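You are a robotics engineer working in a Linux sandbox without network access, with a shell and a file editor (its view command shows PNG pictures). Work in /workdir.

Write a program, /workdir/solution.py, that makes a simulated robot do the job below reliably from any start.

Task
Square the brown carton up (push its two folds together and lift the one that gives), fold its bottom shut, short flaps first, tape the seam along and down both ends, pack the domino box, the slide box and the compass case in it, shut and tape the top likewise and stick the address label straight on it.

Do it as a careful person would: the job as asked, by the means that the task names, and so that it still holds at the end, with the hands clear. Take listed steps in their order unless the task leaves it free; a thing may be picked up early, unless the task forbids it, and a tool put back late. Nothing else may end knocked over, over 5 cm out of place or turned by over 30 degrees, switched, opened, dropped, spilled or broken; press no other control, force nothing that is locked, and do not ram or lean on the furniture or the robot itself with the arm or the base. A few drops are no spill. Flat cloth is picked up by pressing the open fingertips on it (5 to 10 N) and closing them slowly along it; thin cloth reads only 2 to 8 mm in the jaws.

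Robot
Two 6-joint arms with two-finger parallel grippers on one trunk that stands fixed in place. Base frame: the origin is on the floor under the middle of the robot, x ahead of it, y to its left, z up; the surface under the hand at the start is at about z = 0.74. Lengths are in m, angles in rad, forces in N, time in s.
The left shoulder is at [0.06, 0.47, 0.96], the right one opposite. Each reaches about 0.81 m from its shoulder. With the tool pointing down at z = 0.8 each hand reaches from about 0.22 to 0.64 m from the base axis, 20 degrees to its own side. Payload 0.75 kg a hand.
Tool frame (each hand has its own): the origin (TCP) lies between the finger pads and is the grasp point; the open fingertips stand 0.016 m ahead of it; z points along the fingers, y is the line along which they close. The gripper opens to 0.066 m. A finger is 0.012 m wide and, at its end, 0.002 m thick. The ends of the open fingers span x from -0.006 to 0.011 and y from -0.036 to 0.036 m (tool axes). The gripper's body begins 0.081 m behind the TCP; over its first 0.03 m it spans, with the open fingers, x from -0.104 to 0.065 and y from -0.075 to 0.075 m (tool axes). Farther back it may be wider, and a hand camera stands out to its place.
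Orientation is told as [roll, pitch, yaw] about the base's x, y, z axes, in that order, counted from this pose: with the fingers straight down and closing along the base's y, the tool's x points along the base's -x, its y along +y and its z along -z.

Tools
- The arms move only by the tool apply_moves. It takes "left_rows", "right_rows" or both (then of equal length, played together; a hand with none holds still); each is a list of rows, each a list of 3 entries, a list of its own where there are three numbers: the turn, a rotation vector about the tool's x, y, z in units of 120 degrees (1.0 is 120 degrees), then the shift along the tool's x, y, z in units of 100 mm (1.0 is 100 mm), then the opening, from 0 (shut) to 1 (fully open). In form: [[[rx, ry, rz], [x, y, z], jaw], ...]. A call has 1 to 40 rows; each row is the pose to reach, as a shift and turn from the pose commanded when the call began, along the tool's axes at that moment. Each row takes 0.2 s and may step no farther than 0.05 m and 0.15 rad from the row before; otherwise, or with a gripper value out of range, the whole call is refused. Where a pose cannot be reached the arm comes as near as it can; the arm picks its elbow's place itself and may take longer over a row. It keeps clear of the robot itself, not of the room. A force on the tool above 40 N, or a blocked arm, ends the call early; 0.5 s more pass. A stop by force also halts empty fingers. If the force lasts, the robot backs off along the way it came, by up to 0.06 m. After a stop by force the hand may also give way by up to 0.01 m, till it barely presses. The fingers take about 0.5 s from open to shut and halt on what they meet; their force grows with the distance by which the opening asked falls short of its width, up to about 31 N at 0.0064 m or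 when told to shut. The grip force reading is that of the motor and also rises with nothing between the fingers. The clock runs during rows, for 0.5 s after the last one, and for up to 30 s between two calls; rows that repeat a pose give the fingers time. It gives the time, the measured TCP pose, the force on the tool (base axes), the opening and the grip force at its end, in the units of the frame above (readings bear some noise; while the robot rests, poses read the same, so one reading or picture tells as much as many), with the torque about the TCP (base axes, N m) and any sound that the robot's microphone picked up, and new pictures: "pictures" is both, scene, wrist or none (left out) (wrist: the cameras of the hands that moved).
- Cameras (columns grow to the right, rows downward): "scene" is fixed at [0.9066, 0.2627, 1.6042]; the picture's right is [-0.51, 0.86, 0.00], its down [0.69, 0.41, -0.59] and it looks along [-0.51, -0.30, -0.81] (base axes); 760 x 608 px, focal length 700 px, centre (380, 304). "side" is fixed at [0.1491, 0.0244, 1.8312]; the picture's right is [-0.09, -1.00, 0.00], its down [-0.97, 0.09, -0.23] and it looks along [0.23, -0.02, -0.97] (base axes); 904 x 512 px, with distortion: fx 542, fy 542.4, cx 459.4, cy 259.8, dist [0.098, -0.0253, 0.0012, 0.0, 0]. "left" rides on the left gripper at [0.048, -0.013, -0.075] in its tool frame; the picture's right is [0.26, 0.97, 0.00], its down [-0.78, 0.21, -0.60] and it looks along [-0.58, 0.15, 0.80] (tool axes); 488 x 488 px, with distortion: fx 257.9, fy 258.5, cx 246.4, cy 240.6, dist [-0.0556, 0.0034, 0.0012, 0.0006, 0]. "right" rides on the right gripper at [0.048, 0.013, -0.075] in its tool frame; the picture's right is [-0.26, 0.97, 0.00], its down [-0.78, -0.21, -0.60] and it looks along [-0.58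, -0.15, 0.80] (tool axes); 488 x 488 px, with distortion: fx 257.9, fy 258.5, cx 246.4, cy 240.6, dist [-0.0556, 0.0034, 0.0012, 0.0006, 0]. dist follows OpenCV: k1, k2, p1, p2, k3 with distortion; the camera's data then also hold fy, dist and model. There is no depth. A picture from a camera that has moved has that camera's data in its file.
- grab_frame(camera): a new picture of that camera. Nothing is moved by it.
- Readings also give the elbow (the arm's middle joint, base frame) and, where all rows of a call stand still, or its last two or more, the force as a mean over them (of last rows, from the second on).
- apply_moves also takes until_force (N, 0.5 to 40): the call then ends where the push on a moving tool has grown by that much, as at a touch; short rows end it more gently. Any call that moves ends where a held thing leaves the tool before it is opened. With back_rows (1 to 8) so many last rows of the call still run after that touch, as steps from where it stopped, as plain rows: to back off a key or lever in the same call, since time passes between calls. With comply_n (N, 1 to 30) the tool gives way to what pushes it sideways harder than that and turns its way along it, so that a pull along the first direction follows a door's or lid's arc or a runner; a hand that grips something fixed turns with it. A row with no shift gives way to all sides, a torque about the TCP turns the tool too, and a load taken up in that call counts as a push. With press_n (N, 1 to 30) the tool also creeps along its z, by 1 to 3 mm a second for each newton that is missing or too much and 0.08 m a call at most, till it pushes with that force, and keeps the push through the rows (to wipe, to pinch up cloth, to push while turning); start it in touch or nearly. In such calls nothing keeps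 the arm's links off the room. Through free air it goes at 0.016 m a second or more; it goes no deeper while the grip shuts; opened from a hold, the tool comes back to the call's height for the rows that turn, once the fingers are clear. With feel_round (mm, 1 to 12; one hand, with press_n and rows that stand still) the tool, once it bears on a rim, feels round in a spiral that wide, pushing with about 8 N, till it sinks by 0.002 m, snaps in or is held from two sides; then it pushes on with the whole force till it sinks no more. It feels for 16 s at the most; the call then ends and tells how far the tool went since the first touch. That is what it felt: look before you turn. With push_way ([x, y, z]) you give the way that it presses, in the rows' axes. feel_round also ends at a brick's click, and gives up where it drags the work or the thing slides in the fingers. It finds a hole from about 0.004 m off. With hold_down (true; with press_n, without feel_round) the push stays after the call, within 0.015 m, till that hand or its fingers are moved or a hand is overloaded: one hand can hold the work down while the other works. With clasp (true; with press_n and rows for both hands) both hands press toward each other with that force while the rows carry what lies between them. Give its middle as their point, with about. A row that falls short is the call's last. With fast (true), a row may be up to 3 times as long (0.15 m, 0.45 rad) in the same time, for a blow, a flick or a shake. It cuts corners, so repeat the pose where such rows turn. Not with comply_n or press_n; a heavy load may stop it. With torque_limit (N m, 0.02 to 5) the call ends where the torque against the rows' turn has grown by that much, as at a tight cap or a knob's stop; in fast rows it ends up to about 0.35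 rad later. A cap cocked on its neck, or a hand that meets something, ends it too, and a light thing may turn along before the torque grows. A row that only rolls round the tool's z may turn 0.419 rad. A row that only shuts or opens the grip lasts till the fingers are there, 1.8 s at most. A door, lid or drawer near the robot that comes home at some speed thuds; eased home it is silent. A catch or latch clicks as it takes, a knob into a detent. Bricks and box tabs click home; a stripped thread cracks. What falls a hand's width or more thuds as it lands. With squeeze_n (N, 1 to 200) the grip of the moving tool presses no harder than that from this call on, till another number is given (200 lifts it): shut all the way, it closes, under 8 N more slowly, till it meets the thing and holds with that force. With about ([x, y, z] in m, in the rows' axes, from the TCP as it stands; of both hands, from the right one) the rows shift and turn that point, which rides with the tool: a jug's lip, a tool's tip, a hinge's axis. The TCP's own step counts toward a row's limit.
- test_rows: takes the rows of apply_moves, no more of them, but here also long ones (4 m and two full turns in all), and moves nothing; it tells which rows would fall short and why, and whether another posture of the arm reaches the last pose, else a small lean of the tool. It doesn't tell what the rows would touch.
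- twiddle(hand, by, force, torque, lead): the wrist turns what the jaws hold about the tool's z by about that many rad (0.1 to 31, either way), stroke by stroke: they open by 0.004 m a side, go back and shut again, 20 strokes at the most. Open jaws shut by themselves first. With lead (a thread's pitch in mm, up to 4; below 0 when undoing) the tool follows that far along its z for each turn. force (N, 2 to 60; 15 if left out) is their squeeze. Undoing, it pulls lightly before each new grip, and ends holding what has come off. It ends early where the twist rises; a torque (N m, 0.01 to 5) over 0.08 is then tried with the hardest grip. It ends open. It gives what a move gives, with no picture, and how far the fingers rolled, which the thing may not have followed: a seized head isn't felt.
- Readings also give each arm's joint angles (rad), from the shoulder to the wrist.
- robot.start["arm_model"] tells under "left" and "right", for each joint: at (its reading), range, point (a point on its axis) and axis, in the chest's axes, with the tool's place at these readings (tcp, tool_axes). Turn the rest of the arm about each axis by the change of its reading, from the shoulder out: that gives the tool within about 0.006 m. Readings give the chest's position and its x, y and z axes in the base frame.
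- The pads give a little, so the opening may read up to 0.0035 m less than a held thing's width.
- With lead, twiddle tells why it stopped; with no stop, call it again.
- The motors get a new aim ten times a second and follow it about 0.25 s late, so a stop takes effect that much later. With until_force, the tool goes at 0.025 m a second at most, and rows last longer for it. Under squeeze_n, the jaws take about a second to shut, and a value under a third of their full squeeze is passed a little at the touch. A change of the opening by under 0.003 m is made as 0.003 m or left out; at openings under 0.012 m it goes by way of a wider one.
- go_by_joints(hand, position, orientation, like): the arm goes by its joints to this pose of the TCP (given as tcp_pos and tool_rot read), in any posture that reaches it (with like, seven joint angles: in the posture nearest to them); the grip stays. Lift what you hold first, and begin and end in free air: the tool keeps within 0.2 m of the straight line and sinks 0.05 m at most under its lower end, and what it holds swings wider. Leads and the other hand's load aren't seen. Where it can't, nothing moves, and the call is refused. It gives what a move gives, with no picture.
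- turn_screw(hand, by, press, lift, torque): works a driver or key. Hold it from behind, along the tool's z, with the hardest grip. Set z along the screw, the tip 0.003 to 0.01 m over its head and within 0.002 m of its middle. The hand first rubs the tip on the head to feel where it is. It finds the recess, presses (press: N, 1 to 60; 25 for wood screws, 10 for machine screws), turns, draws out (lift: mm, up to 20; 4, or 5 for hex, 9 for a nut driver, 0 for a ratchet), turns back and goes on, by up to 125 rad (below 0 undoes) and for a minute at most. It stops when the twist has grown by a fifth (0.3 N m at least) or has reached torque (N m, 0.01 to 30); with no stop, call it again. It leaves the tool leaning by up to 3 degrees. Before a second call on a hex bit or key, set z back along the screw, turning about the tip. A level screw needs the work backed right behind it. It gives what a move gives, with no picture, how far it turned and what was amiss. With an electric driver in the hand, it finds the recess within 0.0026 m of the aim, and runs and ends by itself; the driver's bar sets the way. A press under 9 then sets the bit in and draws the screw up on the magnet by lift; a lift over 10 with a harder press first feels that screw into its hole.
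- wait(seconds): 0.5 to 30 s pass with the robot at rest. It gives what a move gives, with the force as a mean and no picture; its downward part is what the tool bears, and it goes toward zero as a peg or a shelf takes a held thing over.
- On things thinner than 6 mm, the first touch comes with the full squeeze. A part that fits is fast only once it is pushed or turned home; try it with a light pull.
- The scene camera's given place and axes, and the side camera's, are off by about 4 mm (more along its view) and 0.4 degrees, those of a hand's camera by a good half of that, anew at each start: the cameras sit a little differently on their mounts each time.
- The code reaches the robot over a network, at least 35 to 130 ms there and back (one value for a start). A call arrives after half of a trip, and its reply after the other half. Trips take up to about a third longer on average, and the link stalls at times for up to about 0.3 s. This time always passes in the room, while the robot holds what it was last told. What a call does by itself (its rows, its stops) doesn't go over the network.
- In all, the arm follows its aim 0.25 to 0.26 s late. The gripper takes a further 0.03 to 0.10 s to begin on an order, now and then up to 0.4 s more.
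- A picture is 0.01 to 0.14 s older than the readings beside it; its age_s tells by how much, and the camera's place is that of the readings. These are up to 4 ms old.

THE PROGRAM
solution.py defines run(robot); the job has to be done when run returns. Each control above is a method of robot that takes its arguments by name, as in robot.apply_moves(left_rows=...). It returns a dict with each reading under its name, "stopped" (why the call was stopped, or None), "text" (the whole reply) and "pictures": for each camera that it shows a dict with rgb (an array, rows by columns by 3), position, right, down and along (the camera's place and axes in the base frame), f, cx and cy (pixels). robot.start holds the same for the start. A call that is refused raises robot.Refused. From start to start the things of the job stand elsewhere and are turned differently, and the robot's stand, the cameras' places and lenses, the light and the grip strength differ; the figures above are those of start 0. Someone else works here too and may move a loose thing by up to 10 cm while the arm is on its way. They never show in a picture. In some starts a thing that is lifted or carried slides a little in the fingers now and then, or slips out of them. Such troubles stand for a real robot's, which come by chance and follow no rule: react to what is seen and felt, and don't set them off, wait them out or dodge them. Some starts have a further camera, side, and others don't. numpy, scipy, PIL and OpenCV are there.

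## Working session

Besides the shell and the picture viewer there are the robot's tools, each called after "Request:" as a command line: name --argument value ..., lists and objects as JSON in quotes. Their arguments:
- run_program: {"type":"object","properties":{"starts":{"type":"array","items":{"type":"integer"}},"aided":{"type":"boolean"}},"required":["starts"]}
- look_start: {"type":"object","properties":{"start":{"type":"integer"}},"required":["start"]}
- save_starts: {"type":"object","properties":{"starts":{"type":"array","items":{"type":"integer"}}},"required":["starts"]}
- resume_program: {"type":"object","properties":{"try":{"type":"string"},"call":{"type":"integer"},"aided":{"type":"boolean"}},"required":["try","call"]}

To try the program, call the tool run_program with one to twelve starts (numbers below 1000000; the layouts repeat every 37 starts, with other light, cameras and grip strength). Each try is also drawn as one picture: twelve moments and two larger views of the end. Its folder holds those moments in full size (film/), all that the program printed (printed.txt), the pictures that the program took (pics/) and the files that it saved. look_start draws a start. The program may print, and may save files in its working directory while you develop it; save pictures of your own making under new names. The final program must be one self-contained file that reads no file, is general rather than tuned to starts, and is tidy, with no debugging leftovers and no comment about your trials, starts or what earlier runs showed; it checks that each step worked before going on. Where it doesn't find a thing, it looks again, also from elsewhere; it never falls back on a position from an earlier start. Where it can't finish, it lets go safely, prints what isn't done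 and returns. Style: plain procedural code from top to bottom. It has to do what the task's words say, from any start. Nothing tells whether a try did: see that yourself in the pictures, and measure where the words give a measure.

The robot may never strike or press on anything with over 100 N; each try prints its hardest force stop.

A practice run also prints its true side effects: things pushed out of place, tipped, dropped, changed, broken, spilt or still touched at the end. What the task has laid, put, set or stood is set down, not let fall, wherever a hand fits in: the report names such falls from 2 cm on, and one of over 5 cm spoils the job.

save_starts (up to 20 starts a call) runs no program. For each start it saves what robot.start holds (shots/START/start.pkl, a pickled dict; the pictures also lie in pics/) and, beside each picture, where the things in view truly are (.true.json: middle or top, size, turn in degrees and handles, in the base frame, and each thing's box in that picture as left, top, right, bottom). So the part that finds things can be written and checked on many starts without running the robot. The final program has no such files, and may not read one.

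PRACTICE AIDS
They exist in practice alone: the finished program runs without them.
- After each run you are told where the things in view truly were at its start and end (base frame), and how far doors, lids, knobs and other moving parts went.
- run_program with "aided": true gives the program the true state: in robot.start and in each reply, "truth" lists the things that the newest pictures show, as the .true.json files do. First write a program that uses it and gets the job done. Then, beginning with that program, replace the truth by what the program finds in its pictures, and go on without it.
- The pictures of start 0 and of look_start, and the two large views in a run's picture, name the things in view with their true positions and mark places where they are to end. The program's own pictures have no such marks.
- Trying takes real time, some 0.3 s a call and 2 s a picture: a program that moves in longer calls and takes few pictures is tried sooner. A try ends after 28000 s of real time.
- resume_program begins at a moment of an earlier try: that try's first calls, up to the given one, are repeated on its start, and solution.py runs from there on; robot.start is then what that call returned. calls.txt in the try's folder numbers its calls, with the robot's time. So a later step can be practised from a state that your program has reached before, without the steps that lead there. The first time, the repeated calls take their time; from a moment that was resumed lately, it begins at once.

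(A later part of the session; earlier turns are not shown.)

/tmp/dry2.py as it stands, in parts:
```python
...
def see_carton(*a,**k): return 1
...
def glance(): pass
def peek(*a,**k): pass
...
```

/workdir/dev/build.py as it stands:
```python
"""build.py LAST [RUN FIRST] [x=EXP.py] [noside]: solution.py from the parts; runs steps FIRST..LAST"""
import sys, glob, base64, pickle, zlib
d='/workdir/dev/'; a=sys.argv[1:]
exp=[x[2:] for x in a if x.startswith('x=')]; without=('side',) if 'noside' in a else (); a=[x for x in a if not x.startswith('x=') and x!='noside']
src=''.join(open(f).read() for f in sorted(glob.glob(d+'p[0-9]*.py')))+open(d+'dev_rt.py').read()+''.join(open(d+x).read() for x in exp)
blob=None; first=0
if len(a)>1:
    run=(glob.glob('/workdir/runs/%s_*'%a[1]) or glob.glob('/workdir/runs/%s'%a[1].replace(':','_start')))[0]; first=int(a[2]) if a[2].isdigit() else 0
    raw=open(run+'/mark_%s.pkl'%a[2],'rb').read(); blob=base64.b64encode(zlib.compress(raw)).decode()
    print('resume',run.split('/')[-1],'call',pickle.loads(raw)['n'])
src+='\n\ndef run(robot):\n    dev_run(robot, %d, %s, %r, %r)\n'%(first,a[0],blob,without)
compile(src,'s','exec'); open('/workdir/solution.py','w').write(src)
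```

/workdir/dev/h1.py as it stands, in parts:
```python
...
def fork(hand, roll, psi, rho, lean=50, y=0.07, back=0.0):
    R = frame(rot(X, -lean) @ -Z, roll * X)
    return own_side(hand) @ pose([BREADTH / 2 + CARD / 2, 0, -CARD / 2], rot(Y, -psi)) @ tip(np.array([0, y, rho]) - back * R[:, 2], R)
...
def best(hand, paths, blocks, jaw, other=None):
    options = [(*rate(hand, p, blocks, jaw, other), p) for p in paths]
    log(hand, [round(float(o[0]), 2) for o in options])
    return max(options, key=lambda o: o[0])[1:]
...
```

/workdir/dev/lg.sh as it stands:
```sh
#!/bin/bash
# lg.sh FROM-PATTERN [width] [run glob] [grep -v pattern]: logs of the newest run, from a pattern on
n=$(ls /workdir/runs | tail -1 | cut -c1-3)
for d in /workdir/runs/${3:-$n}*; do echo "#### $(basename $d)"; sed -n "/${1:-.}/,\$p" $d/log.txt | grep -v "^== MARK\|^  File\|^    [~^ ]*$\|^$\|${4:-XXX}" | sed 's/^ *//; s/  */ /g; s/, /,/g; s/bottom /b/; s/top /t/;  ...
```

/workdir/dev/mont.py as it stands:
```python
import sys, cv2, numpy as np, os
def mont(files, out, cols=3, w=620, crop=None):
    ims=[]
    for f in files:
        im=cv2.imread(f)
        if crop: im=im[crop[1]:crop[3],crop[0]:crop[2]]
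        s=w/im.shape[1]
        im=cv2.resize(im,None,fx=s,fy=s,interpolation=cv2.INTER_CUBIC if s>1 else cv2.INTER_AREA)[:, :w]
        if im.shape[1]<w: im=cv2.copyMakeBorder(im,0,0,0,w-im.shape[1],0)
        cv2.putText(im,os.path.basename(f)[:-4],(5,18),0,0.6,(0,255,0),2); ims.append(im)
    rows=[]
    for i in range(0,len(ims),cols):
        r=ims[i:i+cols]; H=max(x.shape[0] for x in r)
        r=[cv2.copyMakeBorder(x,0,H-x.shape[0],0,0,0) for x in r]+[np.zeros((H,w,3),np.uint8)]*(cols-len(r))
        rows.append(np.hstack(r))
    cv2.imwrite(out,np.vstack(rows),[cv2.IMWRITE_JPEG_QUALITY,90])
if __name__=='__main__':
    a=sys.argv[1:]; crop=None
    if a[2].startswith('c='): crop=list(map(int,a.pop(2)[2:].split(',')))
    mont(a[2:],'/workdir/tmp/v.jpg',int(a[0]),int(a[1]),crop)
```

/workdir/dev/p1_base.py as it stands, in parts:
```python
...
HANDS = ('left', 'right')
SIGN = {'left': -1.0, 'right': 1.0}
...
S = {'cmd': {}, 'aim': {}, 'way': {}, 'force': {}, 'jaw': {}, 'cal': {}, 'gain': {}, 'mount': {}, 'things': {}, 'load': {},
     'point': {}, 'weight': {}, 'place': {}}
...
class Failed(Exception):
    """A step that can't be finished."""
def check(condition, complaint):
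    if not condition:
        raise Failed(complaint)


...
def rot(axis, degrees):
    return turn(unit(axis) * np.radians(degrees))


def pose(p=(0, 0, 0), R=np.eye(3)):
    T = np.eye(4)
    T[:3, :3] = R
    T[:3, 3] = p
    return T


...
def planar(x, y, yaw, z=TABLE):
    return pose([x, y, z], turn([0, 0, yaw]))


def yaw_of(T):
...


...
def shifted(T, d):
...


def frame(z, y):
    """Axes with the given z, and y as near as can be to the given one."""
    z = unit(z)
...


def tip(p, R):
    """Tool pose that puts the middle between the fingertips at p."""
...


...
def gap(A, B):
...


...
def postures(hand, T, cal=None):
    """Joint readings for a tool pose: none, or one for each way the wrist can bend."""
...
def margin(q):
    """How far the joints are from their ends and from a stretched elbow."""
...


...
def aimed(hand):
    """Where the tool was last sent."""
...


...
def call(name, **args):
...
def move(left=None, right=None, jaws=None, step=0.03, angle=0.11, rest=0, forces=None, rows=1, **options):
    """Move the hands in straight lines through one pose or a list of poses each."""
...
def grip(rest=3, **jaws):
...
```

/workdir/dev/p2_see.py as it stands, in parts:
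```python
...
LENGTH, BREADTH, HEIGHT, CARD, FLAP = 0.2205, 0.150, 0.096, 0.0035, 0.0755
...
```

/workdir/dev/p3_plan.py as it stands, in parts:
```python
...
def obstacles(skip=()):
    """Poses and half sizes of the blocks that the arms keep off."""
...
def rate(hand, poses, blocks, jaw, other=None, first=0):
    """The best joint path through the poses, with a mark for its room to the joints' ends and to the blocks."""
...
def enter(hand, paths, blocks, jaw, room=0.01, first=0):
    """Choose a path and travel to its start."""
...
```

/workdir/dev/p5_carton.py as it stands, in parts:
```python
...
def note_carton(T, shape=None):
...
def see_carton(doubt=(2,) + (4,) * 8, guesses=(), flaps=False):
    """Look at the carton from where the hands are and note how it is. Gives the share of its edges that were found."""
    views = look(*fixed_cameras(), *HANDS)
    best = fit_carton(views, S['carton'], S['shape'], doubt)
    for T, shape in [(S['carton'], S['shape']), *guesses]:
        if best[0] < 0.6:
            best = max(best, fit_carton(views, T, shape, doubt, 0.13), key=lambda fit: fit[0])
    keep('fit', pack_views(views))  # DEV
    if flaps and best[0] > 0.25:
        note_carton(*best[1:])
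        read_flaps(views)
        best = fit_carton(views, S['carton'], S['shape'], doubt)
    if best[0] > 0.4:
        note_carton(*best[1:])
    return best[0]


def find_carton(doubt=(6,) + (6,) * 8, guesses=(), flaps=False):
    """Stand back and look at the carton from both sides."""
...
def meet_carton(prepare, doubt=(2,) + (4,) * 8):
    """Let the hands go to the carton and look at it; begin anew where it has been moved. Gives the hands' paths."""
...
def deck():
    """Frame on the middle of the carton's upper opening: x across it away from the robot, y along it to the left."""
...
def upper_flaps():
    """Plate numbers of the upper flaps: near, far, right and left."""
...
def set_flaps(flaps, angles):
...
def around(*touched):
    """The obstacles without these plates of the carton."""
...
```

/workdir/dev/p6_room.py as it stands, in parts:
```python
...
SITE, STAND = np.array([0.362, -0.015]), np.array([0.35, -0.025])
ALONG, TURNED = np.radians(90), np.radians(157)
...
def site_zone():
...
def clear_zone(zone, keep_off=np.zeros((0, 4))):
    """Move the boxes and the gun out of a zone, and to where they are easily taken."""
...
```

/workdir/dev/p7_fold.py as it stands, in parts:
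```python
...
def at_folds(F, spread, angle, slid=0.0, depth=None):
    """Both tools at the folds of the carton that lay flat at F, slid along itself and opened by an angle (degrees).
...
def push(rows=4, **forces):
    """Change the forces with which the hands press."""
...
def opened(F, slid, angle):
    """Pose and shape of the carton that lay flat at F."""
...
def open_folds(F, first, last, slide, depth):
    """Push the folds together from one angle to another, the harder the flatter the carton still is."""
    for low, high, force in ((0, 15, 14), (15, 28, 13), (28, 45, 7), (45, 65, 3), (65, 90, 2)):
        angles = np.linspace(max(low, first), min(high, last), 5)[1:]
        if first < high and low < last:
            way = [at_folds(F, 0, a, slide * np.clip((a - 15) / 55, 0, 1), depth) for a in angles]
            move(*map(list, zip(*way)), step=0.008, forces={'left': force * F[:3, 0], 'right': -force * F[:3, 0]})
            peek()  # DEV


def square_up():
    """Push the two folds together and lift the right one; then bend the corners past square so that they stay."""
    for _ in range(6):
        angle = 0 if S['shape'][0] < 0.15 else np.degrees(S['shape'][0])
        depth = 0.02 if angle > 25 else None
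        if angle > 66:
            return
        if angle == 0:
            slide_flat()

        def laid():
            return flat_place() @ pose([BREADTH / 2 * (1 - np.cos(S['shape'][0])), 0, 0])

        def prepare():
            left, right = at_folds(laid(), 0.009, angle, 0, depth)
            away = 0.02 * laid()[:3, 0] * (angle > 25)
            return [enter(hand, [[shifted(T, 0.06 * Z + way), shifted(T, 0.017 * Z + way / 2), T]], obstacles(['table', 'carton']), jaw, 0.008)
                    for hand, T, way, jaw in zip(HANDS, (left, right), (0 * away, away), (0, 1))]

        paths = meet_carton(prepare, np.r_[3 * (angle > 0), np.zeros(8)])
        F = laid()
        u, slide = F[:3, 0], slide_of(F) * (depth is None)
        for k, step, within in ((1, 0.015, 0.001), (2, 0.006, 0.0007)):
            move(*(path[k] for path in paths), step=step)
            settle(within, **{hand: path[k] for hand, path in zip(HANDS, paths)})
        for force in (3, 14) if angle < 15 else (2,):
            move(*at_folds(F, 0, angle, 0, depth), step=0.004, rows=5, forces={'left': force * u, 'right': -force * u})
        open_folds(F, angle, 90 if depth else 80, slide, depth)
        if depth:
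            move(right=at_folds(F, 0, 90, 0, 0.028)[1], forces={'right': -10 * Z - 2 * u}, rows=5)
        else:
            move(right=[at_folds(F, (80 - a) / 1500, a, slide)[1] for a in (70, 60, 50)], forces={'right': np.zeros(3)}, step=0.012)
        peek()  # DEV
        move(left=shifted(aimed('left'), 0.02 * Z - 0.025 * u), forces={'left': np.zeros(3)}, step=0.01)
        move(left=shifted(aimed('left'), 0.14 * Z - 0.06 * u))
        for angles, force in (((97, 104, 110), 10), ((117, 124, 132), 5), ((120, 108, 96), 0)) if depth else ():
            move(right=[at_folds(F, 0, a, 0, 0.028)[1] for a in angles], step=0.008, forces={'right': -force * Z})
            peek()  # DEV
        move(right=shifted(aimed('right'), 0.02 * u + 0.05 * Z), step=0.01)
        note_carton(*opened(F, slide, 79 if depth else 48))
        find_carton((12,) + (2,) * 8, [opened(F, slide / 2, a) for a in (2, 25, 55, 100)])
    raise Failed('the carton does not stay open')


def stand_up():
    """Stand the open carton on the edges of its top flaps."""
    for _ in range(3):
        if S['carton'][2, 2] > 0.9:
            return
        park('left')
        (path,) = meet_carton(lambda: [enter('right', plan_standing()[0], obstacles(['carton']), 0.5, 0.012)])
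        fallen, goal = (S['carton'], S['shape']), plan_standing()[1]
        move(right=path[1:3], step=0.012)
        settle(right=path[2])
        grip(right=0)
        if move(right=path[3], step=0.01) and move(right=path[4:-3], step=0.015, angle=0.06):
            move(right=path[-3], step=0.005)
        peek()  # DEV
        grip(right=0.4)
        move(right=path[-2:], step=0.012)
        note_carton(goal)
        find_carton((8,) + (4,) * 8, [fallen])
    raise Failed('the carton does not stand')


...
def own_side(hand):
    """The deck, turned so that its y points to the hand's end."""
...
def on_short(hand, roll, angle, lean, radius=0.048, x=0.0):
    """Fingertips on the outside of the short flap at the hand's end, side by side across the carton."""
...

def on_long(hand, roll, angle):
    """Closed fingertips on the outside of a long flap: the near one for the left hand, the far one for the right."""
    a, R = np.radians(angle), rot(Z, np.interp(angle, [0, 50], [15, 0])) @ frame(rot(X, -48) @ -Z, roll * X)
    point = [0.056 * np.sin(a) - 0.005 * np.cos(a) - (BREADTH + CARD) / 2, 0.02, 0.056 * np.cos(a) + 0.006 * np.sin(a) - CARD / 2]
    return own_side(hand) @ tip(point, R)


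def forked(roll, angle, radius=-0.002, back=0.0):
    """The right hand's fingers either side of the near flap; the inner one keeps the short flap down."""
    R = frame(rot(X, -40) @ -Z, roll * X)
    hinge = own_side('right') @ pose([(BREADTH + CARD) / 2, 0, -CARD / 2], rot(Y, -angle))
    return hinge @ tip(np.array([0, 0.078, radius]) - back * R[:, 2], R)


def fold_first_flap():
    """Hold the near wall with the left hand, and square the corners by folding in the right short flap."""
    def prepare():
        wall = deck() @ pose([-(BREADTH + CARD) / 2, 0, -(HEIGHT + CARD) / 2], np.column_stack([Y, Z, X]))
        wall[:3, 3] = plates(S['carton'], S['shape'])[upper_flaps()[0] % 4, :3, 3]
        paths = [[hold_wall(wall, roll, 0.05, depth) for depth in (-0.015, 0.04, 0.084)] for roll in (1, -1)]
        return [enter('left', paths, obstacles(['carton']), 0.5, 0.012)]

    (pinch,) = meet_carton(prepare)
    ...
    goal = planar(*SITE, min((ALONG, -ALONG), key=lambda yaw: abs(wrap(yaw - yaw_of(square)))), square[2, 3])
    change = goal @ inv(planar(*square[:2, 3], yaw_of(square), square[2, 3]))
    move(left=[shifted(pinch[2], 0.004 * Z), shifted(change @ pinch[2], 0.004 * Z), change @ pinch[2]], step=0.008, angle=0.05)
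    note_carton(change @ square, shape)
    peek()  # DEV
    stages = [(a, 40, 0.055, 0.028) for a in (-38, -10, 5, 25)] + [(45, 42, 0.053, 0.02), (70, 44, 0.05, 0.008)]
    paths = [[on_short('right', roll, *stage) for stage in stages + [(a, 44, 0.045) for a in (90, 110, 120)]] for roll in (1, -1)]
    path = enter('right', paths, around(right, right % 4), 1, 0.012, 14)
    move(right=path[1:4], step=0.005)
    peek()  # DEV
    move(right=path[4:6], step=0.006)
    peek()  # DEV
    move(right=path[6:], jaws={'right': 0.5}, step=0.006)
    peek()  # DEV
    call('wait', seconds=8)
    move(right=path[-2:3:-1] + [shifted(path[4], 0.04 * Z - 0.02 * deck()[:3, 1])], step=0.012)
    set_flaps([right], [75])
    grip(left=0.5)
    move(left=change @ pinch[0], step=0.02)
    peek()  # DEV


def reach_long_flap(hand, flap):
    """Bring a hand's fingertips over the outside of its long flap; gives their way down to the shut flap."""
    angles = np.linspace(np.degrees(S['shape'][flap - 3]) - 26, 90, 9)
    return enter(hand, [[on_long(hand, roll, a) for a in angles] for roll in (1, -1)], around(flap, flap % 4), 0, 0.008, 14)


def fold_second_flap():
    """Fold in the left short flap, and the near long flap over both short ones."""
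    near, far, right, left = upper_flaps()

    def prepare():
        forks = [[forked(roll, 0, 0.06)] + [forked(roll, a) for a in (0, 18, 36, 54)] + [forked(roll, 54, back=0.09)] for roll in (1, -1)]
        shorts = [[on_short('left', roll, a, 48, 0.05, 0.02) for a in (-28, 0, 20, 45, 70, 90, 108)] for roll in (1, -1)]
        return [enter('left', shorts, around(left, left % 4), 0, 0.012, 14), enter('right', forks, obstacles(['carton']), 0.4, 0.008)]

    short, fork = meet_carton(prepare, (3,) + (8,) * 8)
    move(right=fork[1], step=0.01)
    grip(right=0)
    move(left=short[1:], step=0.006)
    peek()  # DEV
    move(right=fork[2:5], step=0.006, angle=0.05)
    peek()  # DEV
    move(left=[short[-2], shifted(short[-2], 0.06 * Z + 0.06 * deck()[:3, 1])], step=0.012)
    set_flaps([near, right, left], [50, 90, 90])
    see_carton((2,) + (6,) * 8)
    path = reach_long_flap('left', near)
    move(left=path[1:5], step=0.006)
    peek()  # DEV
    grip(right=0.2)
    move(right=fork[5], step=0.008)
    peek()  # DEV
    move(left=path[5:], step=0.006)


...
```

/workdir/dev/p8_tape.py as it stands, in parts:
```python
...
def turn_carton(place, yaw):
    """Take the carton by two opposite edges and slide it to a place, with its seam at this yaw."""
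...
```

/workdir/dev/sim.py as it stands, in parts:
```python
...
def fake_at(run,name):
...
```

```bash
cd /workdir/dev; python3 - <<'E'
import re
p='p7_fold.py'; s=open(p).read()
s=s.replace("""    for low, high, force in ((0, 15, 14), (15, 28, 13), (28, 45, 7), (45, 65, 3), (65, 90, 2)):""","""    for low, high, force, down in ((0, 15, 14, 4), (15, 28, 13, 2), (28, 45, 7, 0), (45, 65, 3, 0), (65, 90, 2, 0)):""")
s=s.replace("""forces={'left': force * F[:3, 0], 'right': -force * F[:3, 0]})
            peek()  # DEV
""","""forces={'left': force * F[:3, 0] - down * Z, 'right': -force * F[:3, 0]})
    peek()  # DEV
""")
s=s.replace("""    for _ in range(6):
        angle = 0 if S['shape'][0] < 0.15 else np.degrees(S['shape'][0])
        depth = 0.02 if angle > 25 else None""","""    for _ in range(7):
        angle = 0 if S['shape'][0] < 0.15 else np.degrees(S['shape'][0])
        depth = 0.02 if angle > 16 else None""")
s=s.replace("away = 0.02 * laid()[:3, 0] * (angle > 25)","away = 0.02 * laid()[:3, 0] * (angle > 16)")
s=s.replace("forces={'left': force * u, 'right': -force * u})\n        open_folds","forces={'left': force * u - 4 * Z * (angle < 15), 'right': -force * u})\n        open_folds")
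s=s.replace("for a in (70, 60, 50)], forces","for a in (70, 55, 40, 28)], forces")
s=s.replace("note_carton(*opened(F, slide, 79 if depth else 48))","note_carton(*opened(F, slide, 76 if depth else 24))")
s=s.replace("for a in (2, 25, 55, 100)])","for a in (2, 24, 40, 58, 100)])")
s=s.replace("""            move(right=[at_folds(F, 0, a, 0, 0.028)[1] for a in angles], step=0.008, forces={'right': -force * Z})
            peek()  # DEV
""","""            move(right=[at_folds(F, 0, a, 0, 0.028)[1] for a in angles], step=0.008, forces={'right': -force * Z})
""")
s=s.replace("""def forked(roll, angle, radius=-0.002, back=0.0):""","""def forked(roll, angle, radius=-0.002, along=0.078):""")
s=s.replace("""    return hinge @ tip(np.array([0, 0.078, radius]) - back * R[:, 2], R)""","""    return hinge @ tip([0, along, radius], R)""")
s=s.replace("""        forks = [[forked(roll, 0, 0.06)] + [forked(roll, a) for a in (0, 18, 36, 54)] + [forked(roll, 54, back=0.09)] for roll in (1, -1)]""",
"""        forks = [[forked(roll, 0, 0.06)] + [forked(roll, a) for a in (0, 18, 36, 54)] + [forked(roll, 50, 0.028, 0.095), forked(roll, 50, 0.05, 0.14)]
                 for roll in (1, -1)]""")
s=s.replace("""    grip(right=0.2)
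    move(right=fork[5], step=0.008)
""","""    grip(right=0.4)
    peek()  # DEV
    move(right=fork[5], step=0.006)
    peek()  # DEV
    move(right=fork[6], step=0.008)
""")
s=s.replace("""    path = reach_long_flap('left', near)
    move(left=path[1:5], step=0.006)""","""    path = reach_long_flap('left', near)
    move(left=path[1:4], step=0.006)""")
s=s.replace("""    peek()  # DEV
    move(left=path[5:], step=0.006)


def fold_last""","""    peek()  # DEV
    move(left=path[4:], step=0.006)


def fold_last""")
open(p,'w').write(s)
p='p5_carton.py'; s=open(p).read()
s=s.replace("""    for T, shape in [(S['carton'], S['shape']), *guesses]:
        if best[0] < 0.6:""","""    for T, shape in [(S['carton'], S['shape']), *guesses]:
        if best[0] < (0.7 if guesses else 0.55):""")
open(p,'w').write(s)
E
python3 /tmp/dry2.py n 9 2 2>&1 | cut -c1-250; python3 build.py 14 066:2 5
```

```text
9 ok t=843 cpu 11 r-square_up:-0.24 l-turn_over:-0.02
2 ok t=904 cpu 11 l-turn_over:-0.02
resume 066_start2 call 247
```

Request:
resume_program --try "066_start2" --call 247 --aided true

```text
start 2: the program ran to its end; ended at 498 s after 101 calls; force stops 0; side effects: none; picture: runs/067_start2/film.png
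truly, at the start (base frame, m): brown carton middle [0.353, 0.15, 0.742], turned -88.0 degrees; domino box middle [0.363, 0.446, 0.758], turned 27.0 degrees; brown carton inside top [0.311, 0.148, 0.818], turned -88.0 degrees; slide box middle [0.329, 0.318, 0.758], turned -177.0 degrees; compass case middle [0.358, -0.398, 0.755], turned -28.0 degrees; address label middle [0.476, 0.358, 0.815], turned -90.0 degrees; brown carton back bottom flap middle [0.274, -0.004, 0.751], turned to 0.0 degrees (shut 90.0, open 0.0); brown carton back wall middle [0.36, 0.0, 0.751], turned to 178.0 degrees (shut 90.0, open 0.0); label feeder middle [0.511, 0.357, 0.777], turned -90.0 degrees; brown carton back top flap middle [0.446, 0.004, 0.751], turned to 0.0 degrees (shut 90.0, open 0.0); brown carton front bottom flap middle [0.267, 0.146, 0.742], turned to 0.0 degrees (shut 90.0, open 0.0); brown carton left bottom flap middle [0.269, 0.181, 0.748], turned to 0.0 degrees (shut 90.0, open 0.0); brown carton left wall middle [0.352, 0.185, 0.748], turned to 2.0 degrees (shut 90.0, open 0.0); brown carton left top flap middle [0.434, 0.189, 0.748], turned to 0.0 degrees (shut 90.0, open 0.0); brown carton front top flap middle [0.44, 0.154, 0.742], turned to 0.0 degrees (shut 90.0, open 0.0); blue tape gun middle [0.404, -0.254, 0.769], turned 10.0 degrees
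truly, at the end (base frame, m): brown carton middle [0.289, -0.159, 0.885], turned -66.0 degrees; domino box middle [0.363, 0.446, 0.758], turned 27.0 degrees; brown carton inside top [0.355, -0.119, 0.925], turned -66.0 degrees; slide box middle [0.329, 0.318, 0.758], turned -177.0 degrees; compass case middle [0.585, -0.388, 0.755], turned -149.0 degrees; address label middle [0.476, 0.358, 0.815], turned -90.0 degrees; brown carton front bottom flap middle [0.28, -0.141, 0.969], turned to -2.3 degrees (shut 90.0, open 0.0); brown carton right bottom flap middle [0.387, -0.187, 0.96], turned to 67.7 degrees (shut 90.0, open 0.0); brown carton right wall middle [0.404, -0.232, 0.911], turned to 86.8 degrees (shut 90.0, open 0.0); brown carton left bottom flap middle [0.322, -0.049, 0.929], turned to 58.8 degrees (shut 90.0, open 0.0); brown carton back bottom flap middle [0.426, -0.086, 0.969], turned to -1.3 degrees (shut 90.0, open 0.0); brown carton left wall middle [0.317, -0.033, 0.859], turned to 86.8 degrees (shut 90.0, open 0.0); brown carton right top flap middle [0.411, -0.25, 0.831], turned to 0.1 degrees (shut 90.0, open 0.0); brown carton back wall middle [0.432, -0.105, 0.885], turned to 93.2 degrees (shut 90.0, open 0.0); brown carton front top flap middle [0.296, -0.178, 0.801], turned to 1.4 degrees (shut 90.0, open 0.0); blue tape gun middle [0.359, -0.33, 0.769], turned 11.0 degrees
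truly, parts that move: brown carton back bottom flap turns from 90 (shut) to 0 (open) degrees: 0 at the start, -1.4 to 0 on the way, -1.3 at the end; brown carton back wall turns from 90 (shut) to 0 (open) degrees: 178 at the start, 45.2 to 178 on the way, 93.2 at the end; brown carton back top flap turns from 90 (shut) to 0 (open) degrees: 0 at the start, 0 to 4.9 on the way, 1.2 at the end; brown carton front bottom flap turns from 90 (shut) to 0 (open) degrees: 0 at the start, -2.3 to 49.7 on the way, -2.3 at the end; brown carton left bottom flap turns from 90 (shut) to 0 (open) degrees: 0 at the start, 0 to 103.4 on the way, 58.8 at the end; brown carton left wall turns from 90 (shut) to 0 (open) degrees: 2 at the start, 2 to 134.8 on the way, 86.8 at the end; brown carton left top flap turns from 90 (shut) to 0 (open) degrees: 0 at the start, -0.1 to 0 on the way, -0.1 at the end; brown carton front top flap turns from 90 (shut) to 0 (open) degrees: 0 at the start, -3.1 to 2.2 on the way, 1.4 at the end
FAIL Failed('the carton is not as it should be')
```

```bash
cd /workdir/dev; ./lg.sh . 130 "" "THING\|flap [0-9]" | head -90
```

```text
#### 067_start2
FIT [ .356 -.009 .865] y-90 74,-0,1,1,1,3,-1,-0,-1 .63 39/57 139/184 22/56 0/0 err [0 0 1] dev [3 1 1]
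C [.281,-.012,.864] y-90.0 T90 c74 74 b0,-0,0,0 t0,?,?,0
C [.281,-.013,.864] y-90.0 T90 c90 90 b0,18,0,0 t0,-0,?,0
C [.286,-.011,.864] y-88.0 T90 c88 88 b-0,63,0,0 t-0,-0,?,0
C [.287,-.011,.864] y-87.0 T90 c87 87 b-0,112,0,0 t-0,-0,?,0
C [.286,-.011,.864] y-88.0 T90 c87 87 b-0,72,0,0 t-0,-0,?,0
FIT [ .366 -.012 .863] y-88 88,-3,74,0,1,3,-0,1,0 .62 90/138 138/180 74/113 90/180 err [ 0 0 -1] dev [2 1 1]
FIT [ .367 -.012 .863] y-88 88,-3,74,0,1,3,-0,1,0 .63 95/139 143/180 88/142 91/180 err [ 0 0 -1] dev [2 1 1]
FIT [ .367 -.011 .863] y-88 88,-4,74,1,-0,3,-0,1,1 .69 89/129 132/162 21/24 32/64 err [ 0 0 -1] dev [2 1 1]
C [.293,-.012,.864] y-89.0 T90 c87 87 b-0,85,-0,90 t-0,?,1,0
C [.282,-.014,.864] y-84.0 T90 c88 88 b48,93,-1,103 t2,?,0,0
FIT [ .363 -.009 .864] y-84 88,50,93,-1,87,3,-0,1,0 .74 118/136 96/132 51/65 0/6 err [ 0 0 -1] dev [1 1 1]
C [.283,-.014,.865] y-84.0 T90 c87 87 b50,91,-1,89 t2,-0,?,0
C [.289,-.012,.864] y-84.0 T90 c87 87 b43,91,-1,89 t-3,-0,?,0
C [.311,-.026,.868] y-87.0 T92 c89 89 b26,85,-1,85 t-1,-0,?,0
C [.32,-.072,.881] y-83.0 T97 c89 89 b26,84,-1,85 t-1,-0,?,0
FIT [ .35 -.008 .864] y-84 88,91,93,3,88,3,-0,-7,0 .09 12/91 12/121 3/38 1/53 err [-66 70 -16] dev [18 11 29]
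FIT [ .42 -.077 .863] y-92 90,90,93,3,80,6,-0,4,10 .43 47/114 89/173 5/12 0/6 err [ 4 1 -15] dev [17 8 30]
C [.472,-.009,.915] y-87.0 T80 c90 90 b12,76,-1,77 t-1,0,2,?
C [.449,-.008,.873] y-92.0 T79 c90 90 b12,76,-1,77 t-1,0,1,?
FIT [ .423 -.087 .864] y-95 89,51,93,53,80,6,-0,4,10 .06 13/139 16/233 4/149 8/147 err [ 58 45 -29] dev [59 54 26]
FIT [ .371 -.138 .863] y-63 90,51,93,54,80,7,-0,5,12 .16 13/97 36/197 25/138 24/161 err [ 6 -5 -30] dev [38 25 26]
FIT [ .418 -.087 .863] y-90 90,50,93,57,79,6,-0,4,10 .06 7/136 9/192 6/183 21/198 err [ 48 43 -35] dev [45 48 21]
FIT [ .368 -.131 .863] y-63 86,54,90,51,75,-1,-0,6,10 .16 27/115 25/198 21/150 32/179 err [ 7 -4 -35] dev [33 24 23]
FAIL Traceback (most recent call last):
t0 = time.time(); STEPS[k][1](); h = heard()
find_carton((4,) + (6,) * 8,flaps=True)
raise Failed('the carton is not as it should be')
<run_path>.Failed: the carton is not as it should be
C [.289,-.159,.885] y-66.0 T91 c87 87 b-2,68,-1,59 t1,0,?,?
```

```bash
cd /workdir/dev; ls ../runs | tail -3; ls ../runs/067_start2/pics | tr '\n' ' ' | cut -c1-900; grep -n "enter" ../runs/067_start2/log.txt
```

```text
066_start2
066_start9
067_start2
282_right.json 282_right.png 283_side.json 283_side.png 284_scene.json 284_scene.png 286_side.json 286_side.png 287_scene.json 287_scene.png 288_right.json 288_right.png 298_side.json 298_side.png 299_scene.json 299_scene.png 300_right.json 300_right.png 302_side.json 302_side.png 303_scene.json 303_scene.png 304_left.json 304_left.png 305_right.json 305_right.png 309_side.json 309_side.png 312_side.json 312_side.png 314_side.json 314_side.png 317_side.json 317_side.png 322_side.json 322_side.png 326_side.json 326_side.png 327_scene.json 327_scene.png 328_left.json 328_left.png 329_right.json 329_right.png 332_side.json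 332_side.png 333_scene.json 333_scene.png 334_left.json 334_left.png 335_right.json 335_right.png 339_side.json 339_side.png 341_side.json 341_side.png 343_side.json 343_side.png 344_scene.json 344_scene.png 345_left.json 345_left.png 346_right.json 346_right.png 349_side
9:  enter left fold_first_flap 0.47 0
12:  enter right fold_first_flap 0.16 1
23:  enter left fold_second_flap 0.19 1
24:  enter right fold_second_flap 0.45 1
29:  enter left reach_long_flap 0.32 1
36:  enter right reach_long_flap 0.47 1
```

```bash
cd /workdir/dev; ls ../runs/067_start2/pics/*.png | sed 's/.*\///' | sed -n '25,42p' | tr '\n' ' '; P=../runs/067_start2/pics; python3 mont.py 3 520 $P/343_side.png $P/344_scene.png $P/346_right.png $P/349_side.png $(ls $P/35*_side.png | head -2)
```

```text
334_left.png 335_right.png 339_side.png 341_side.png 343_side.png 344_scene.png 345_left.png 346_right.png 349_side.png 351_side.png 353_side.png 355_side.png 358_side.png 359_scene.png 360_left.png 361_right.png 364_side.png 367_side.png 
```

View /workdir/tmp/v.jpg

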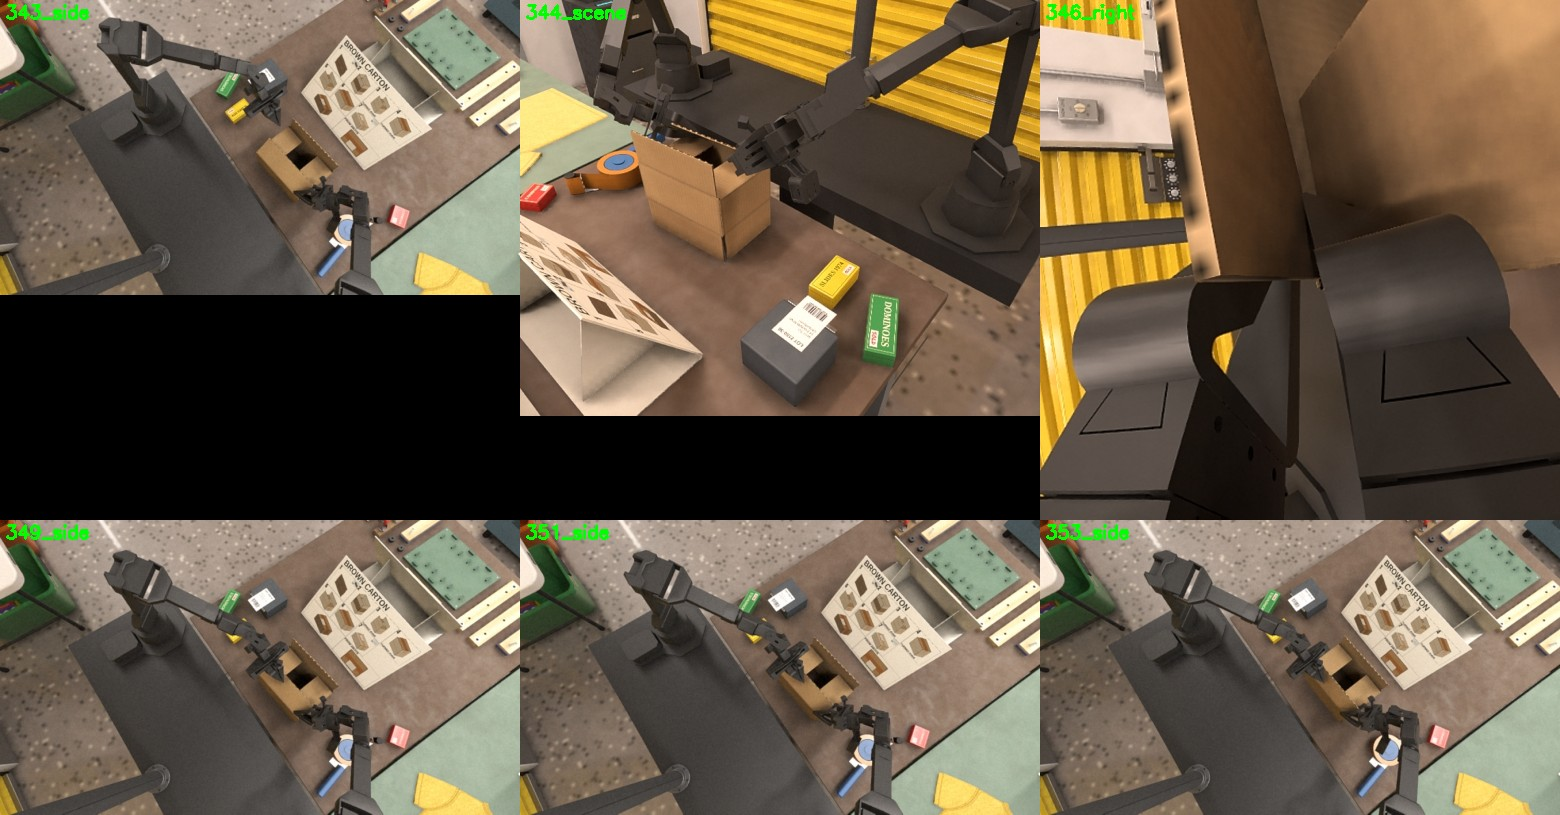

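```bash
cd /workdir/dev; python3 - <<'E'
p='p7_fold.py'; s=open(p).read()
a=s.index("def on_long("); b=s.index("def fold_first_flap")
s=s[:a]+'''def on_long(hand, roll, angle):
    """Closed fingertips on the outside of a long flap: the near one for the right hand, the far one for the left."""
    a, R = np.radians(angle), rot(Z, np.interp(angle, [0, 50], [-15, 0])) @ frame(rot(X, -48) @ -Z, roll * X)
    point = [(BREADTH + CARD) / 2 - 0.056 * np.sin(a) + 0.005 * np.cos(a), 0.02, 0.056 * np.cos(a) + 0.006 * np.sin(a) - CARD / 2]
    return own_side(hand) @ tip(point, R)


def forked(hand, first, radius):
    """Ways to pinch a hand's long flap at a radius from its hinge, bend it in, ease it back and leave it."""
    stages = [(first, 0.06), (first, radius)] + [(a, radius) for a in np.linspace(first, 56, 4)[1:]] + [(25, radius), (25, 0.085)]
    return [[own_side(hand) @ pose([(BREADTH + CARD) / 2, 0, -CARD / 2], rot(Y, -a)) @ tip([0, 0.078, r], frame(rot(X, -40) @ -Z, roll * X))
             for a, r in stages] for roll in (1, -1)]


def long_flap(hand):
    """The plate number of a hand's long flap, and its angle in degrees."""
    flap = upper_flaps()[int(hand == 'left')]
    return flap, np.degrees(S['shape'][flap - 3])


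'''+s[b:]
a=s.index("def reach_long_flap(")
s=s[:a]+'''def press_long_flap(hand):
    """Push a hand's long flap down, and keep the carton on the table by it."""
    flap, angle = long_flap(hand)
    paths = [[on_long(hand, roll, a) for a in np.linspace(angle - 26, 90, 9)] for roll in (1, -1)]
    path = enter(hand, paths, around(flap, flap % 4), 0, 0.008, 14)
    move(**{hand: path[1:]}, step=0.006)
    push(**{hand: -15 * Z})
    set_flaps([flap], [90])
    peek()  # DEV


def release_long_flaps():
    call('wait', seconds=10)
    move(*(shifted(aimed(hand), 0.07 * Z - 0.03 * SIGN[hand] * Y) for hand in HANDS), forces={hand: np.zeros(3) for hand in HANDS}, step=0.01)
    set_flaps(upper_flaps()[:2], [53, 53])


def fold_other_flaps():
    """Fold in the left short flap, then the long flaps over both short ones. One hand always holds the carton.

    The right hand pinches the near flap so deep that its inner finger keeps the right short flap down.
    """
    near, far, right, left = upper_flaps()

    def prepare():
        shorts = [[on_short('left', roll, a, 48, 0.05, 0.02) for a in (-28, 0, 20, 45, 70, 90, 108)] for roll in (1, -1)]
        return [enter('left', shorts, around(left, left % 4), 0, 0.012, 14),
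                enter('right', forked('right', long_flap('right')[1], -0.002), obstacles(['carton']), 0.4, 0.008)]

    short, fork = meet_carton(prepare, (3,) + (8,) * 8)
    move(right=fork[1], step=0.01)
    grip(right=0)
    move(left=short[1:], step=0.006)
    move(right=fork[2:5], step=0.006, angle=0.05)
    peek()  # DEV
    move(left=[short[-2], shifted(short[-2], 0.06 * Z + 0.06 * deck()[:3, 1])], step=0.012)
    set_flaps([near, right, left], [50, 90, 90])
    see_carton((2,) + (6,) * 8)
    pinch = enter('left', forked('left', long_flap('left')[1], 0.03), obstacles(['carton']), 0.4, 0.008)
    move(left=pinch[1], step=0.01)
    grip(left=0)
    move(left=pinch[2:5], step=0.006, angle=0.05)
    set_flaps([far], [50])
    peek()  # DEV
    for hand, path, flap in (('right', fork, near), ('left', pinch, far)):
        move(**{hand: path[5]}, step=0.006, angle=0.05)
        grip(**{hand: 0.4})
        peek()  # DEV
        move(**{hand: path[6]}, step=0.01)
        set_flaps([flap], [27])
        see_carton((2,) + (6,) * 8)
        press_long_flap(hand)
    release_long_flaps()


def shut_flaps():
    glance()
    clear_zone(site_zone())
    for _ in range(6):
        near, far, right, left = np.degrees(S['shape'][upper_flaps() - 3])
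        check(max(near, far) < 38 or min(right, left) > 70, 'a short flap is not under the long ones')
        if min(near, far) > 42:
            return
        if right < 45:
            fold_first_flap()
        elif gap(deck(), planar(*SITE, 0, deck()[2, 3]))[0] > 0.025 or abs(yaw_of(deck())) > 0.17:
            turn_carton(SITE, ALONG)
            continue
        elif max(near, far) < 38:
            fold_other_flaps()
        else:
            for hand in HANDS if far > near else HANDS[::-1]:
                see_carton()
                press_long_flap(hand)
            release_long_flaps()
        find_carton((4,) + (6,) * 8, flaps=True)
    raise Failed('the flaps do not stay folded')
'''
s=s.replace("""    move(right=path[1:4], step=0.005)
    peek()  # DEV
    move(right=path[4:6], step=0.006)
    peek()  # DEV
    move(right=path[6:], jaws={'right': 0.5}, step=0.006)""","""    move(right=path[1:6], step=0.0055)
    move(right=path[6:], jaws={'right': 0.5}, step=0.006)""")
open(p,'w').write(s)
E
cat /tmp/dry2.py | head -70; python3 /tmp/dry2.py n 9 2 2>&1 | cut -c1-250
```

```text
exec(open('/workdir/dev/sim.py').read())
def layout(s):
    T={}
    for k in starts():
        if k%37==s:
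            for n,t in things(k).items(): T.setdefault(n,t)
    return T
def flat_of(T):
    if 'brown carton' in T: c=T['brown carton']; a=np.radians(c['yaw']); p=np.array(c['centre'][:2])
    else:
        c=T['brown carton front top flap']; a=np.arctan2(c['axis'][1],c['axis'][0]); p=np.array(c['pivot'][:2])-0.048*np.array([-np.sin(a),np.cos(a)])
    return np.r_[p+0.075*np.array([np.cos(a),np.sin(a)]),a]
def P_(t): return planar(*t['centre'][:2],np.radians(t['yaw']),t['centre'][2])
def see_carton(*a,**k): return 1
def look(*a): return [None]
def glance(): pass
def peek(*a,**k): pass
def watch_gun(*a): pass
def pack_views(v): pass
def sharpen(*a): return None
def fit_held(n,h,G,v): return G
def holds(*a): return True
def find_thing(name,views,regions):
    T=S['place'].get(name, S.get('rest'))
    if name=='tape gun': T=pose([*regions[0][0],T[2,3]],T[:3,:3])
    note_thing(name,T); return T
LINES=[]
def log(*a,**k): LINES.append(' '.join(map(str,a)))
S0=pickle.dumps(S)
for s in map(int,sys.argv[2:]):
    S.clear(); S.update(pickle.loads(S0)); r=fake_at('009','cal'); S['place']={}; LINK['quiet']=2; LINES.clear(); T=layout(s); t0=time.time()
    for h in HANDS: S['force'].setdefault(h,np.zeros(3))
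    S['things']={'board':([pose([0.74, 0, 0.84], rot(Y, 30))], [np.array([0.07, 0.4, 0.2])])}
    T.setdefault('blue tape gun',{'centre':[0.45,T['compass case']['centre'][1]+0.15,0.769],'yaw':10})
    for n in KINDS: note_thing(n,P_(T[TRUE_NAME.get(n,n)]))
    note_carton(lying(*flat_of(T),FLAT[0]),FLAT)
    feet = np.vstack([block_corners(*S['things'][name]).reshape(-1, 3)[:, :2] for name in S['place']]); lo=feet.min(0)-0.01; hi=feet.max(0)+0.06
    S['table']=ConvexHull([[0.25,lo[1]],[0.25,hi[1]],[0.8,hi[1]],[0.8,lo[1]]]).equations
    try:
        for k in range(2,15): STEPS[k][1](); LINES.append('STEP %d'%k)
        res='ok'
    except Failed as e: res='step %d %s'%(k,traceback.format_exc()[-330:] if sys.argv[1]=='v' else e)
    low=[l.split()[1][0]+'-'+l.split()[2]+':'+l.split()[3] for l in LINES if l.startswith('  enter') and float(l.split()[3])<0.1]
    print(s,res,'t=%.0f'%r.t,'cpu %.0f'%(time.time()-t0),*low)
    if sys.argv[1]=='v': print(' | '.join(' '.join(l.split()) for l in LINES).replace('enter ',''))
9 step 5 the left arm does not reach t=186 cpu 3 r-square_up:-0.24 l-fold_other_flaps:-inf
2 step 5 the left arm does not reach t=222 cpu 4 l-fold_other_flaps:-inf
```

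```bash
cd /workdir/dev; cat > /tmp/t1.py <<'E'
exec(open('/workdir/dev/sim.py').read())
r=fake_at('009','cal'); S['things']={}
for z,nm in ((0.864,'bottom'),(0.792,'top')):
  shape=np.radians([90,0,90,0,90,0,0,0,0]); note_carton(planar(*SITE,ALONG,z),shape)
  for hand in HANDS:
    for lean in (0,15,30,40,55):
      for along in (0.03,0.078):
        out=[]
        for roll in (1,-1):
            P=[own_side(hand) @ pose([(BREADTH + CARD) / 2, 0, -CARD / 2], rot(Y, -a)) @ tip([0, along, r], frame(rot(X, -lean) @ -Z, roll * X)) for a,r in ((0,.085),(0,.03),(20,.03),(40,.03),(56,.03),(25,.085))]
            out.append(' '.join('%5.2f'%max([margin(q) for q in postures(hand,T)] or [-9]) for T in P)+' R%.2f'%rate(hand,P,obstacles(['carton']),0.4)[0])
        if hand=='left': print(nm,hand,lean,along,' | '.join(out))
E
python3 /tmp/t1.py
```

```text
bottom left 0 0.03 -9.00 -9.00  0.46  0.62  0.62  0.52 R-inf | -9.00 -9.00  0.45  0.63  0.63  0.39 R-inf
bottom left 0 0.078 -9.00  0.23  0.66  0.76  0.75  0.77 R-inf | -9.00  0.27  0.46  0.72  0.76  0.39 R-inf
bottom left 15 0.03 -9.00  0.34  0.68  0.77  0.76  0.79 R-inf |  0.01  0.38  0.54  0.68  0.77  0.45 R-inf
bottom left 15 0.078  0.47  0.61  0.81  0.90  0.88  0.93 R0.46 |  0.50  0.62  0.60  0.71  0.88  0.50 R-inf
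bottom left 30 0.03  0.58  0.61  0.79  0.86  0.84  0.91 R-inf |  0.61  0.62  0.79  0.62  0.84  0.68 R-inf
bottom left 30 0.078  0.76  0.73  0.90  0.97  0.95  1.03 R-inf |  0.77  0.74  0.90  0.61  0.95  0.81 R-inf
bottom left 40 0.03  0.71  0.68  0.82  0.88  0.86  0.96 R-0.04 |  0.72  0.68  0.82  0.88  0.86  0.96 R-0.06
bottom left 40 0.078  0.82  0.78  0.92  0.98  0.96  1.06 R-inf |  0.83  0.78  0.92  0.98  0.95  1.07 R-inf
bottom left 55 0.03  0.77  0.71  0.81  0.85  0.83  0.96 R-inf |  0.77  0.71  0.81  0.85  0.69  0.96 R-inf
bottom left 55 0.078  0.86  0.79  0.90  0.94  0.91  1.05 R0.20 |  0.86  0.79  0.89  0.93  0.63  1.05 R0.36
top left 0 0.03 -9.00 -9.00  0.44  0.53  0.49  0.57 R-inf | -9.00 -9.00  0.39  0.54  0.50  0.38 R-inf
top left 0 0.078  0.31  0.39  0.60  0.66  0.61  0.73 R0.36 |  0.35  0.40  0.39  0.67  0.62  0.39 R-inf
top left 15 0.03  0.41  0.41  0.61  0.66  0.62  0.74 R0.46 |  0.44  0.43  0.50  0.67  0.62  0.38 R-inf
top left 15 0.078  0.60  0.56  0.73  0.77  0.72  0.86 R0.43 |  0.61  0.57  0.57  0.78  0.72  0.43 R-inf
top left 30 0.03  0.60  0.55  0.69  0.73  0.68  0.83 R-inf |  0.61  0.55  0.70  0.73  0.68  0.69 R-inf
top left 30 0.078  0.72  0.65  0.79  0.83  0.77  0.94 R-inf |  0.72  0.66  0.79  0.83  0.77  0.86 R-inf
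top left 40 0.03  0.66  0.59  0.71  0.74  0.69  0.86 R-inf |  0.66  0.59  0.71  0.73  0.68  0.86 R-inf
top left 40 0.078  0.76  0.68  0.80  0.82  0.76  0.96 R-inf |  0.76  0.68  0.80  0.54  0.76  0.96 R-inf
top left 55 0.03  0.68  0.59  0.67  0.69  0.64  0.83 R-inf |  0.68  0.58  0.67  0.68  0.64  0.83 R-inf
top left 55 0.078  0.76  0.66  0.74  0.76  0.70  0.91 R0.28 |  0.76  0.65  0.74  0.75  0.69  0.91 R0.43
```

```bash
cd /workdir/dev; python3 - <<'E'
p='p7_fold.py'; s=open(p).read()
s=s.replace('''def forked(hand, first, radius):
    """Ways to pinch a hand's long flap at a radius from its hinge, bend it in, ease it back and leave it."""
''','''def forked(hand, radius, leans):
    """Ways to pinch a hand's long flap at a radius from its hinge, bend it in, ease it back and leave it."""
    first = long_flap(hand)[1]
''')
s=s.replace("frame(rot(X, -40) @ -Z, roll * X))\n             for a, r in stages] for roll in (1, -1)]","frame(rot(X, -lean) @ -Z, roll * X))\n             for a, r in stages] for lean in leans for roll in (1, -1)]")
s=s.replace("forked('right', long_flap('right')[1], -0.002)","forked('right', -0.002, [40])")
s=s.replace("forked('left', long_flap('left')[1], 0.03)","forked('left', 0.035, [52, 58, 64])")
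open(p,'w').write(s)
E
python3 /tmp/dry2.py n 9 2 0 2>&1 | cut -c1-250;  python3 build.py 14 066:2 5
```

```text
9 ok t=868 cpu 12 r-square_up:-0.24 r-press_long_flap:-0.03 l-turn_over:-0.02 r-press_long_flap:-0.09
2 ok t=928 cpu 14 r-press_long_flap:-0.03 l-turn_over:-0.02 r-press_long_flap:-0.09
0 ok t=913 cpu 13 r-press_long_flap:-0.03 l-turn_over:-0.02 r-press_long_flap:-0.09
resume 066_start2 call 247
```

```bash
cd /workdir/dev; python3 - <<'E'
p='p7_fold.py'; s=open(p).read()
s=s.replace("def on_long(hand, roll, angle):","def on_long(hand, roll, lean, angle):").replace("[-15, 0])) @ frame(rot(X, -48) @ -Z, roll * X)","[-15, 0])) @ frame(rot(X, -lean) @ -Z, roll * X)")
s=s.replace("[[on_long(hand, roll, a) for a in np.linspace(angle - 26, 90, 9)] for roll in (1, -1)]","[[on_long(hand, roll, lean, a) for a in np.linspace(angle - 26, 90, 9)] for lean in (48, 40, 33) for roll in (1, -1)]")
open(p,'w').write(s)
E
python3 /tmp/dry2.py n 2 2>&1 | cut -c1-250;  python3 build.py 14 066:2 5
```

```text
2 ok t=930 cpu 18 l-turn_over:-0.02
resume 066_start2 call 247
```

Request:
resume_program --try "066_start2" --call 247 --aided true

```text
start 2: the program ran to its end; ended at 1042 s after 444 calls; force stops 0; side effects: lot carton back top is still touched; lot carton front top is still touched; lot gun is still touched; picture: runs/068_start2/film.png
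truly, at the start (base frame, m): brown carton middle [0.353, 0.15, 0.742], turned -88.0 degrees; domino box middle [0.363, 0.446, 0.758], turned 27.0 degrees; brown carton inside top [0.311, 0.148, 0.818], turned -88.0 degrees; slide box middle [0.329, 0.318, 0.758], turned -177.0 degrees; compass case middle [0.358, -0.398, 0.755], turned -28.0 degrees; address label middle [0.476, 0.358, 0.815], turned -90.0 degrees; brown carton back bottom flap middle [0.274, -0.004, 0.751], turned to 0.0 degrees (shut 90.0, open 0.0); brown carton back wall middle [0.36, 0.0, 0.751], turned to 178.0 degrees (shut 90.0, open 0.0); label feeder middle [0.511, 0.357, 0.777], turned -90.0 degrees; brown carton back top flap middle [0.446, 0.004, 0.751], turned to 0.0 degrees (shut 90.0, open 0.0); brown carton front bottom flap middle [0.267, 0.146, 0.742], turned to 0.0 degrees (shut 90.0, open 0.0); brown carton left bottom flap middle [0.269, 0.181, 0.748], turned to 0.0 degrees (shut 90.0, open 0.0); brown carton left wall middle [0.352, 0.185, 0.748], turned to 2.0 degrees (shut 90.0, open 0.0); brown carton left top flap middle [0.434, 0.189, 0.748], turned to 0.0 degrees (shut 90.0, open 0.0); brown carton front top flap middle [0.44, 0.154, 0.742], turned to 0.0 degrees (shut 90.0, open 0.0); blue tape gun middle [0.404, -0.254, 0.769], turned 10.0 degrees
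truly, at the end (base frame, m): brown carton middle [0.386, 0.057, 0.79], turned -23.0 degrees; domino box middle [0.39, -0.024, 0.765], turned -113.0 degrees; compass case middle [0.365, 0.005, 0.797], turned -112.0 degrees; address label middle [0.476, 0.358, 0.815], turned -90.0 degrees; brown carton front top flap middle [0.371, 0.022, 0.838], turned to 90.3 degrees (shut 90.0, open 0.0); brown carton back top flap middle [0.344, -0.051, 0.838], turned to 90.3 degrees (shut 90.0, open 0.0); brown carton left top flap middle [0.29, 0.015, 0.834], turned to 90.0 degrees (shut 90.0, open 0.0); blue tape gun middle [0.431, -0.327, 0.922], turned 7.0 degrees; brown carton right top flap middle [0.425, -0.044, 0.834], turned to 90.0 degrees (shut 90.0, open 0.0); brown carton back wall middle [0.329, -0.086, 0.79], turned to 91.4 degrees (shut 90.0, open 0.0); brown carton left wall middle [0.255, 0.029, 0.79], turned to 88.6 degrees (shut 90.0, open 0.0); brown carton right bottom flap middle [0.425, -0.044, 0.745], turned to 89.7 degrees (shut 90.0, open 0.0); brown carton right wall middle [0.46, -0.059, 0.79], turned to 88.6 degrees (shut 90.0, open 0.0); leaflet middle [0.699, 0.028, 0.873], turned -90.0 degrees; label feeder middle [0.511, 0.357, 0.777], turned -90.0 degrees
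truly, parts that move: brown carton back bottom flap turns from 90 (shut) to 0 (open) degrees: 0 at the start, -1.5 to 90.3 on the way, 90 at the end; brown carton back wall turns from 90 (shut) to 0 (open) degrees: 178 at the start, 90.8 to 178 on the way, 91.4 at the end; brown carton back top flap turns from 90 (shut) to 0 (open) degrees: 0 at the start, -1.6 to 90.3 on the way, 90.3 at the end; brown carton front bottom flap turns from 90 (shut) to 0 (open) degrees: 0 at the start, -3 to 90.3 on the way, 90 at the end; brown carton left bottom flap turns from 90 (shut) to 0 (open) degrees: 0 at the start, 0 to 104.2 on the way, 89.7 at the end; brown carton left wall turns from 90 (shut) to 0 (open) degrees: 2 at the start, 2 to 89.2 on the way, 88.6 at the end; brown carton left top flap turns from 90 (shut) to 0 (open) degrees: 0 at the start, 0 to 105.1 on the way, 90 at the end; brown carton front top flap turns from 90 (shut) to 0 (open) degrees: 0 at the start, -0.7 to 90.3 on the way, 90.3 at the end
FAIL Failed('the tape gun does not reach the seam')
```

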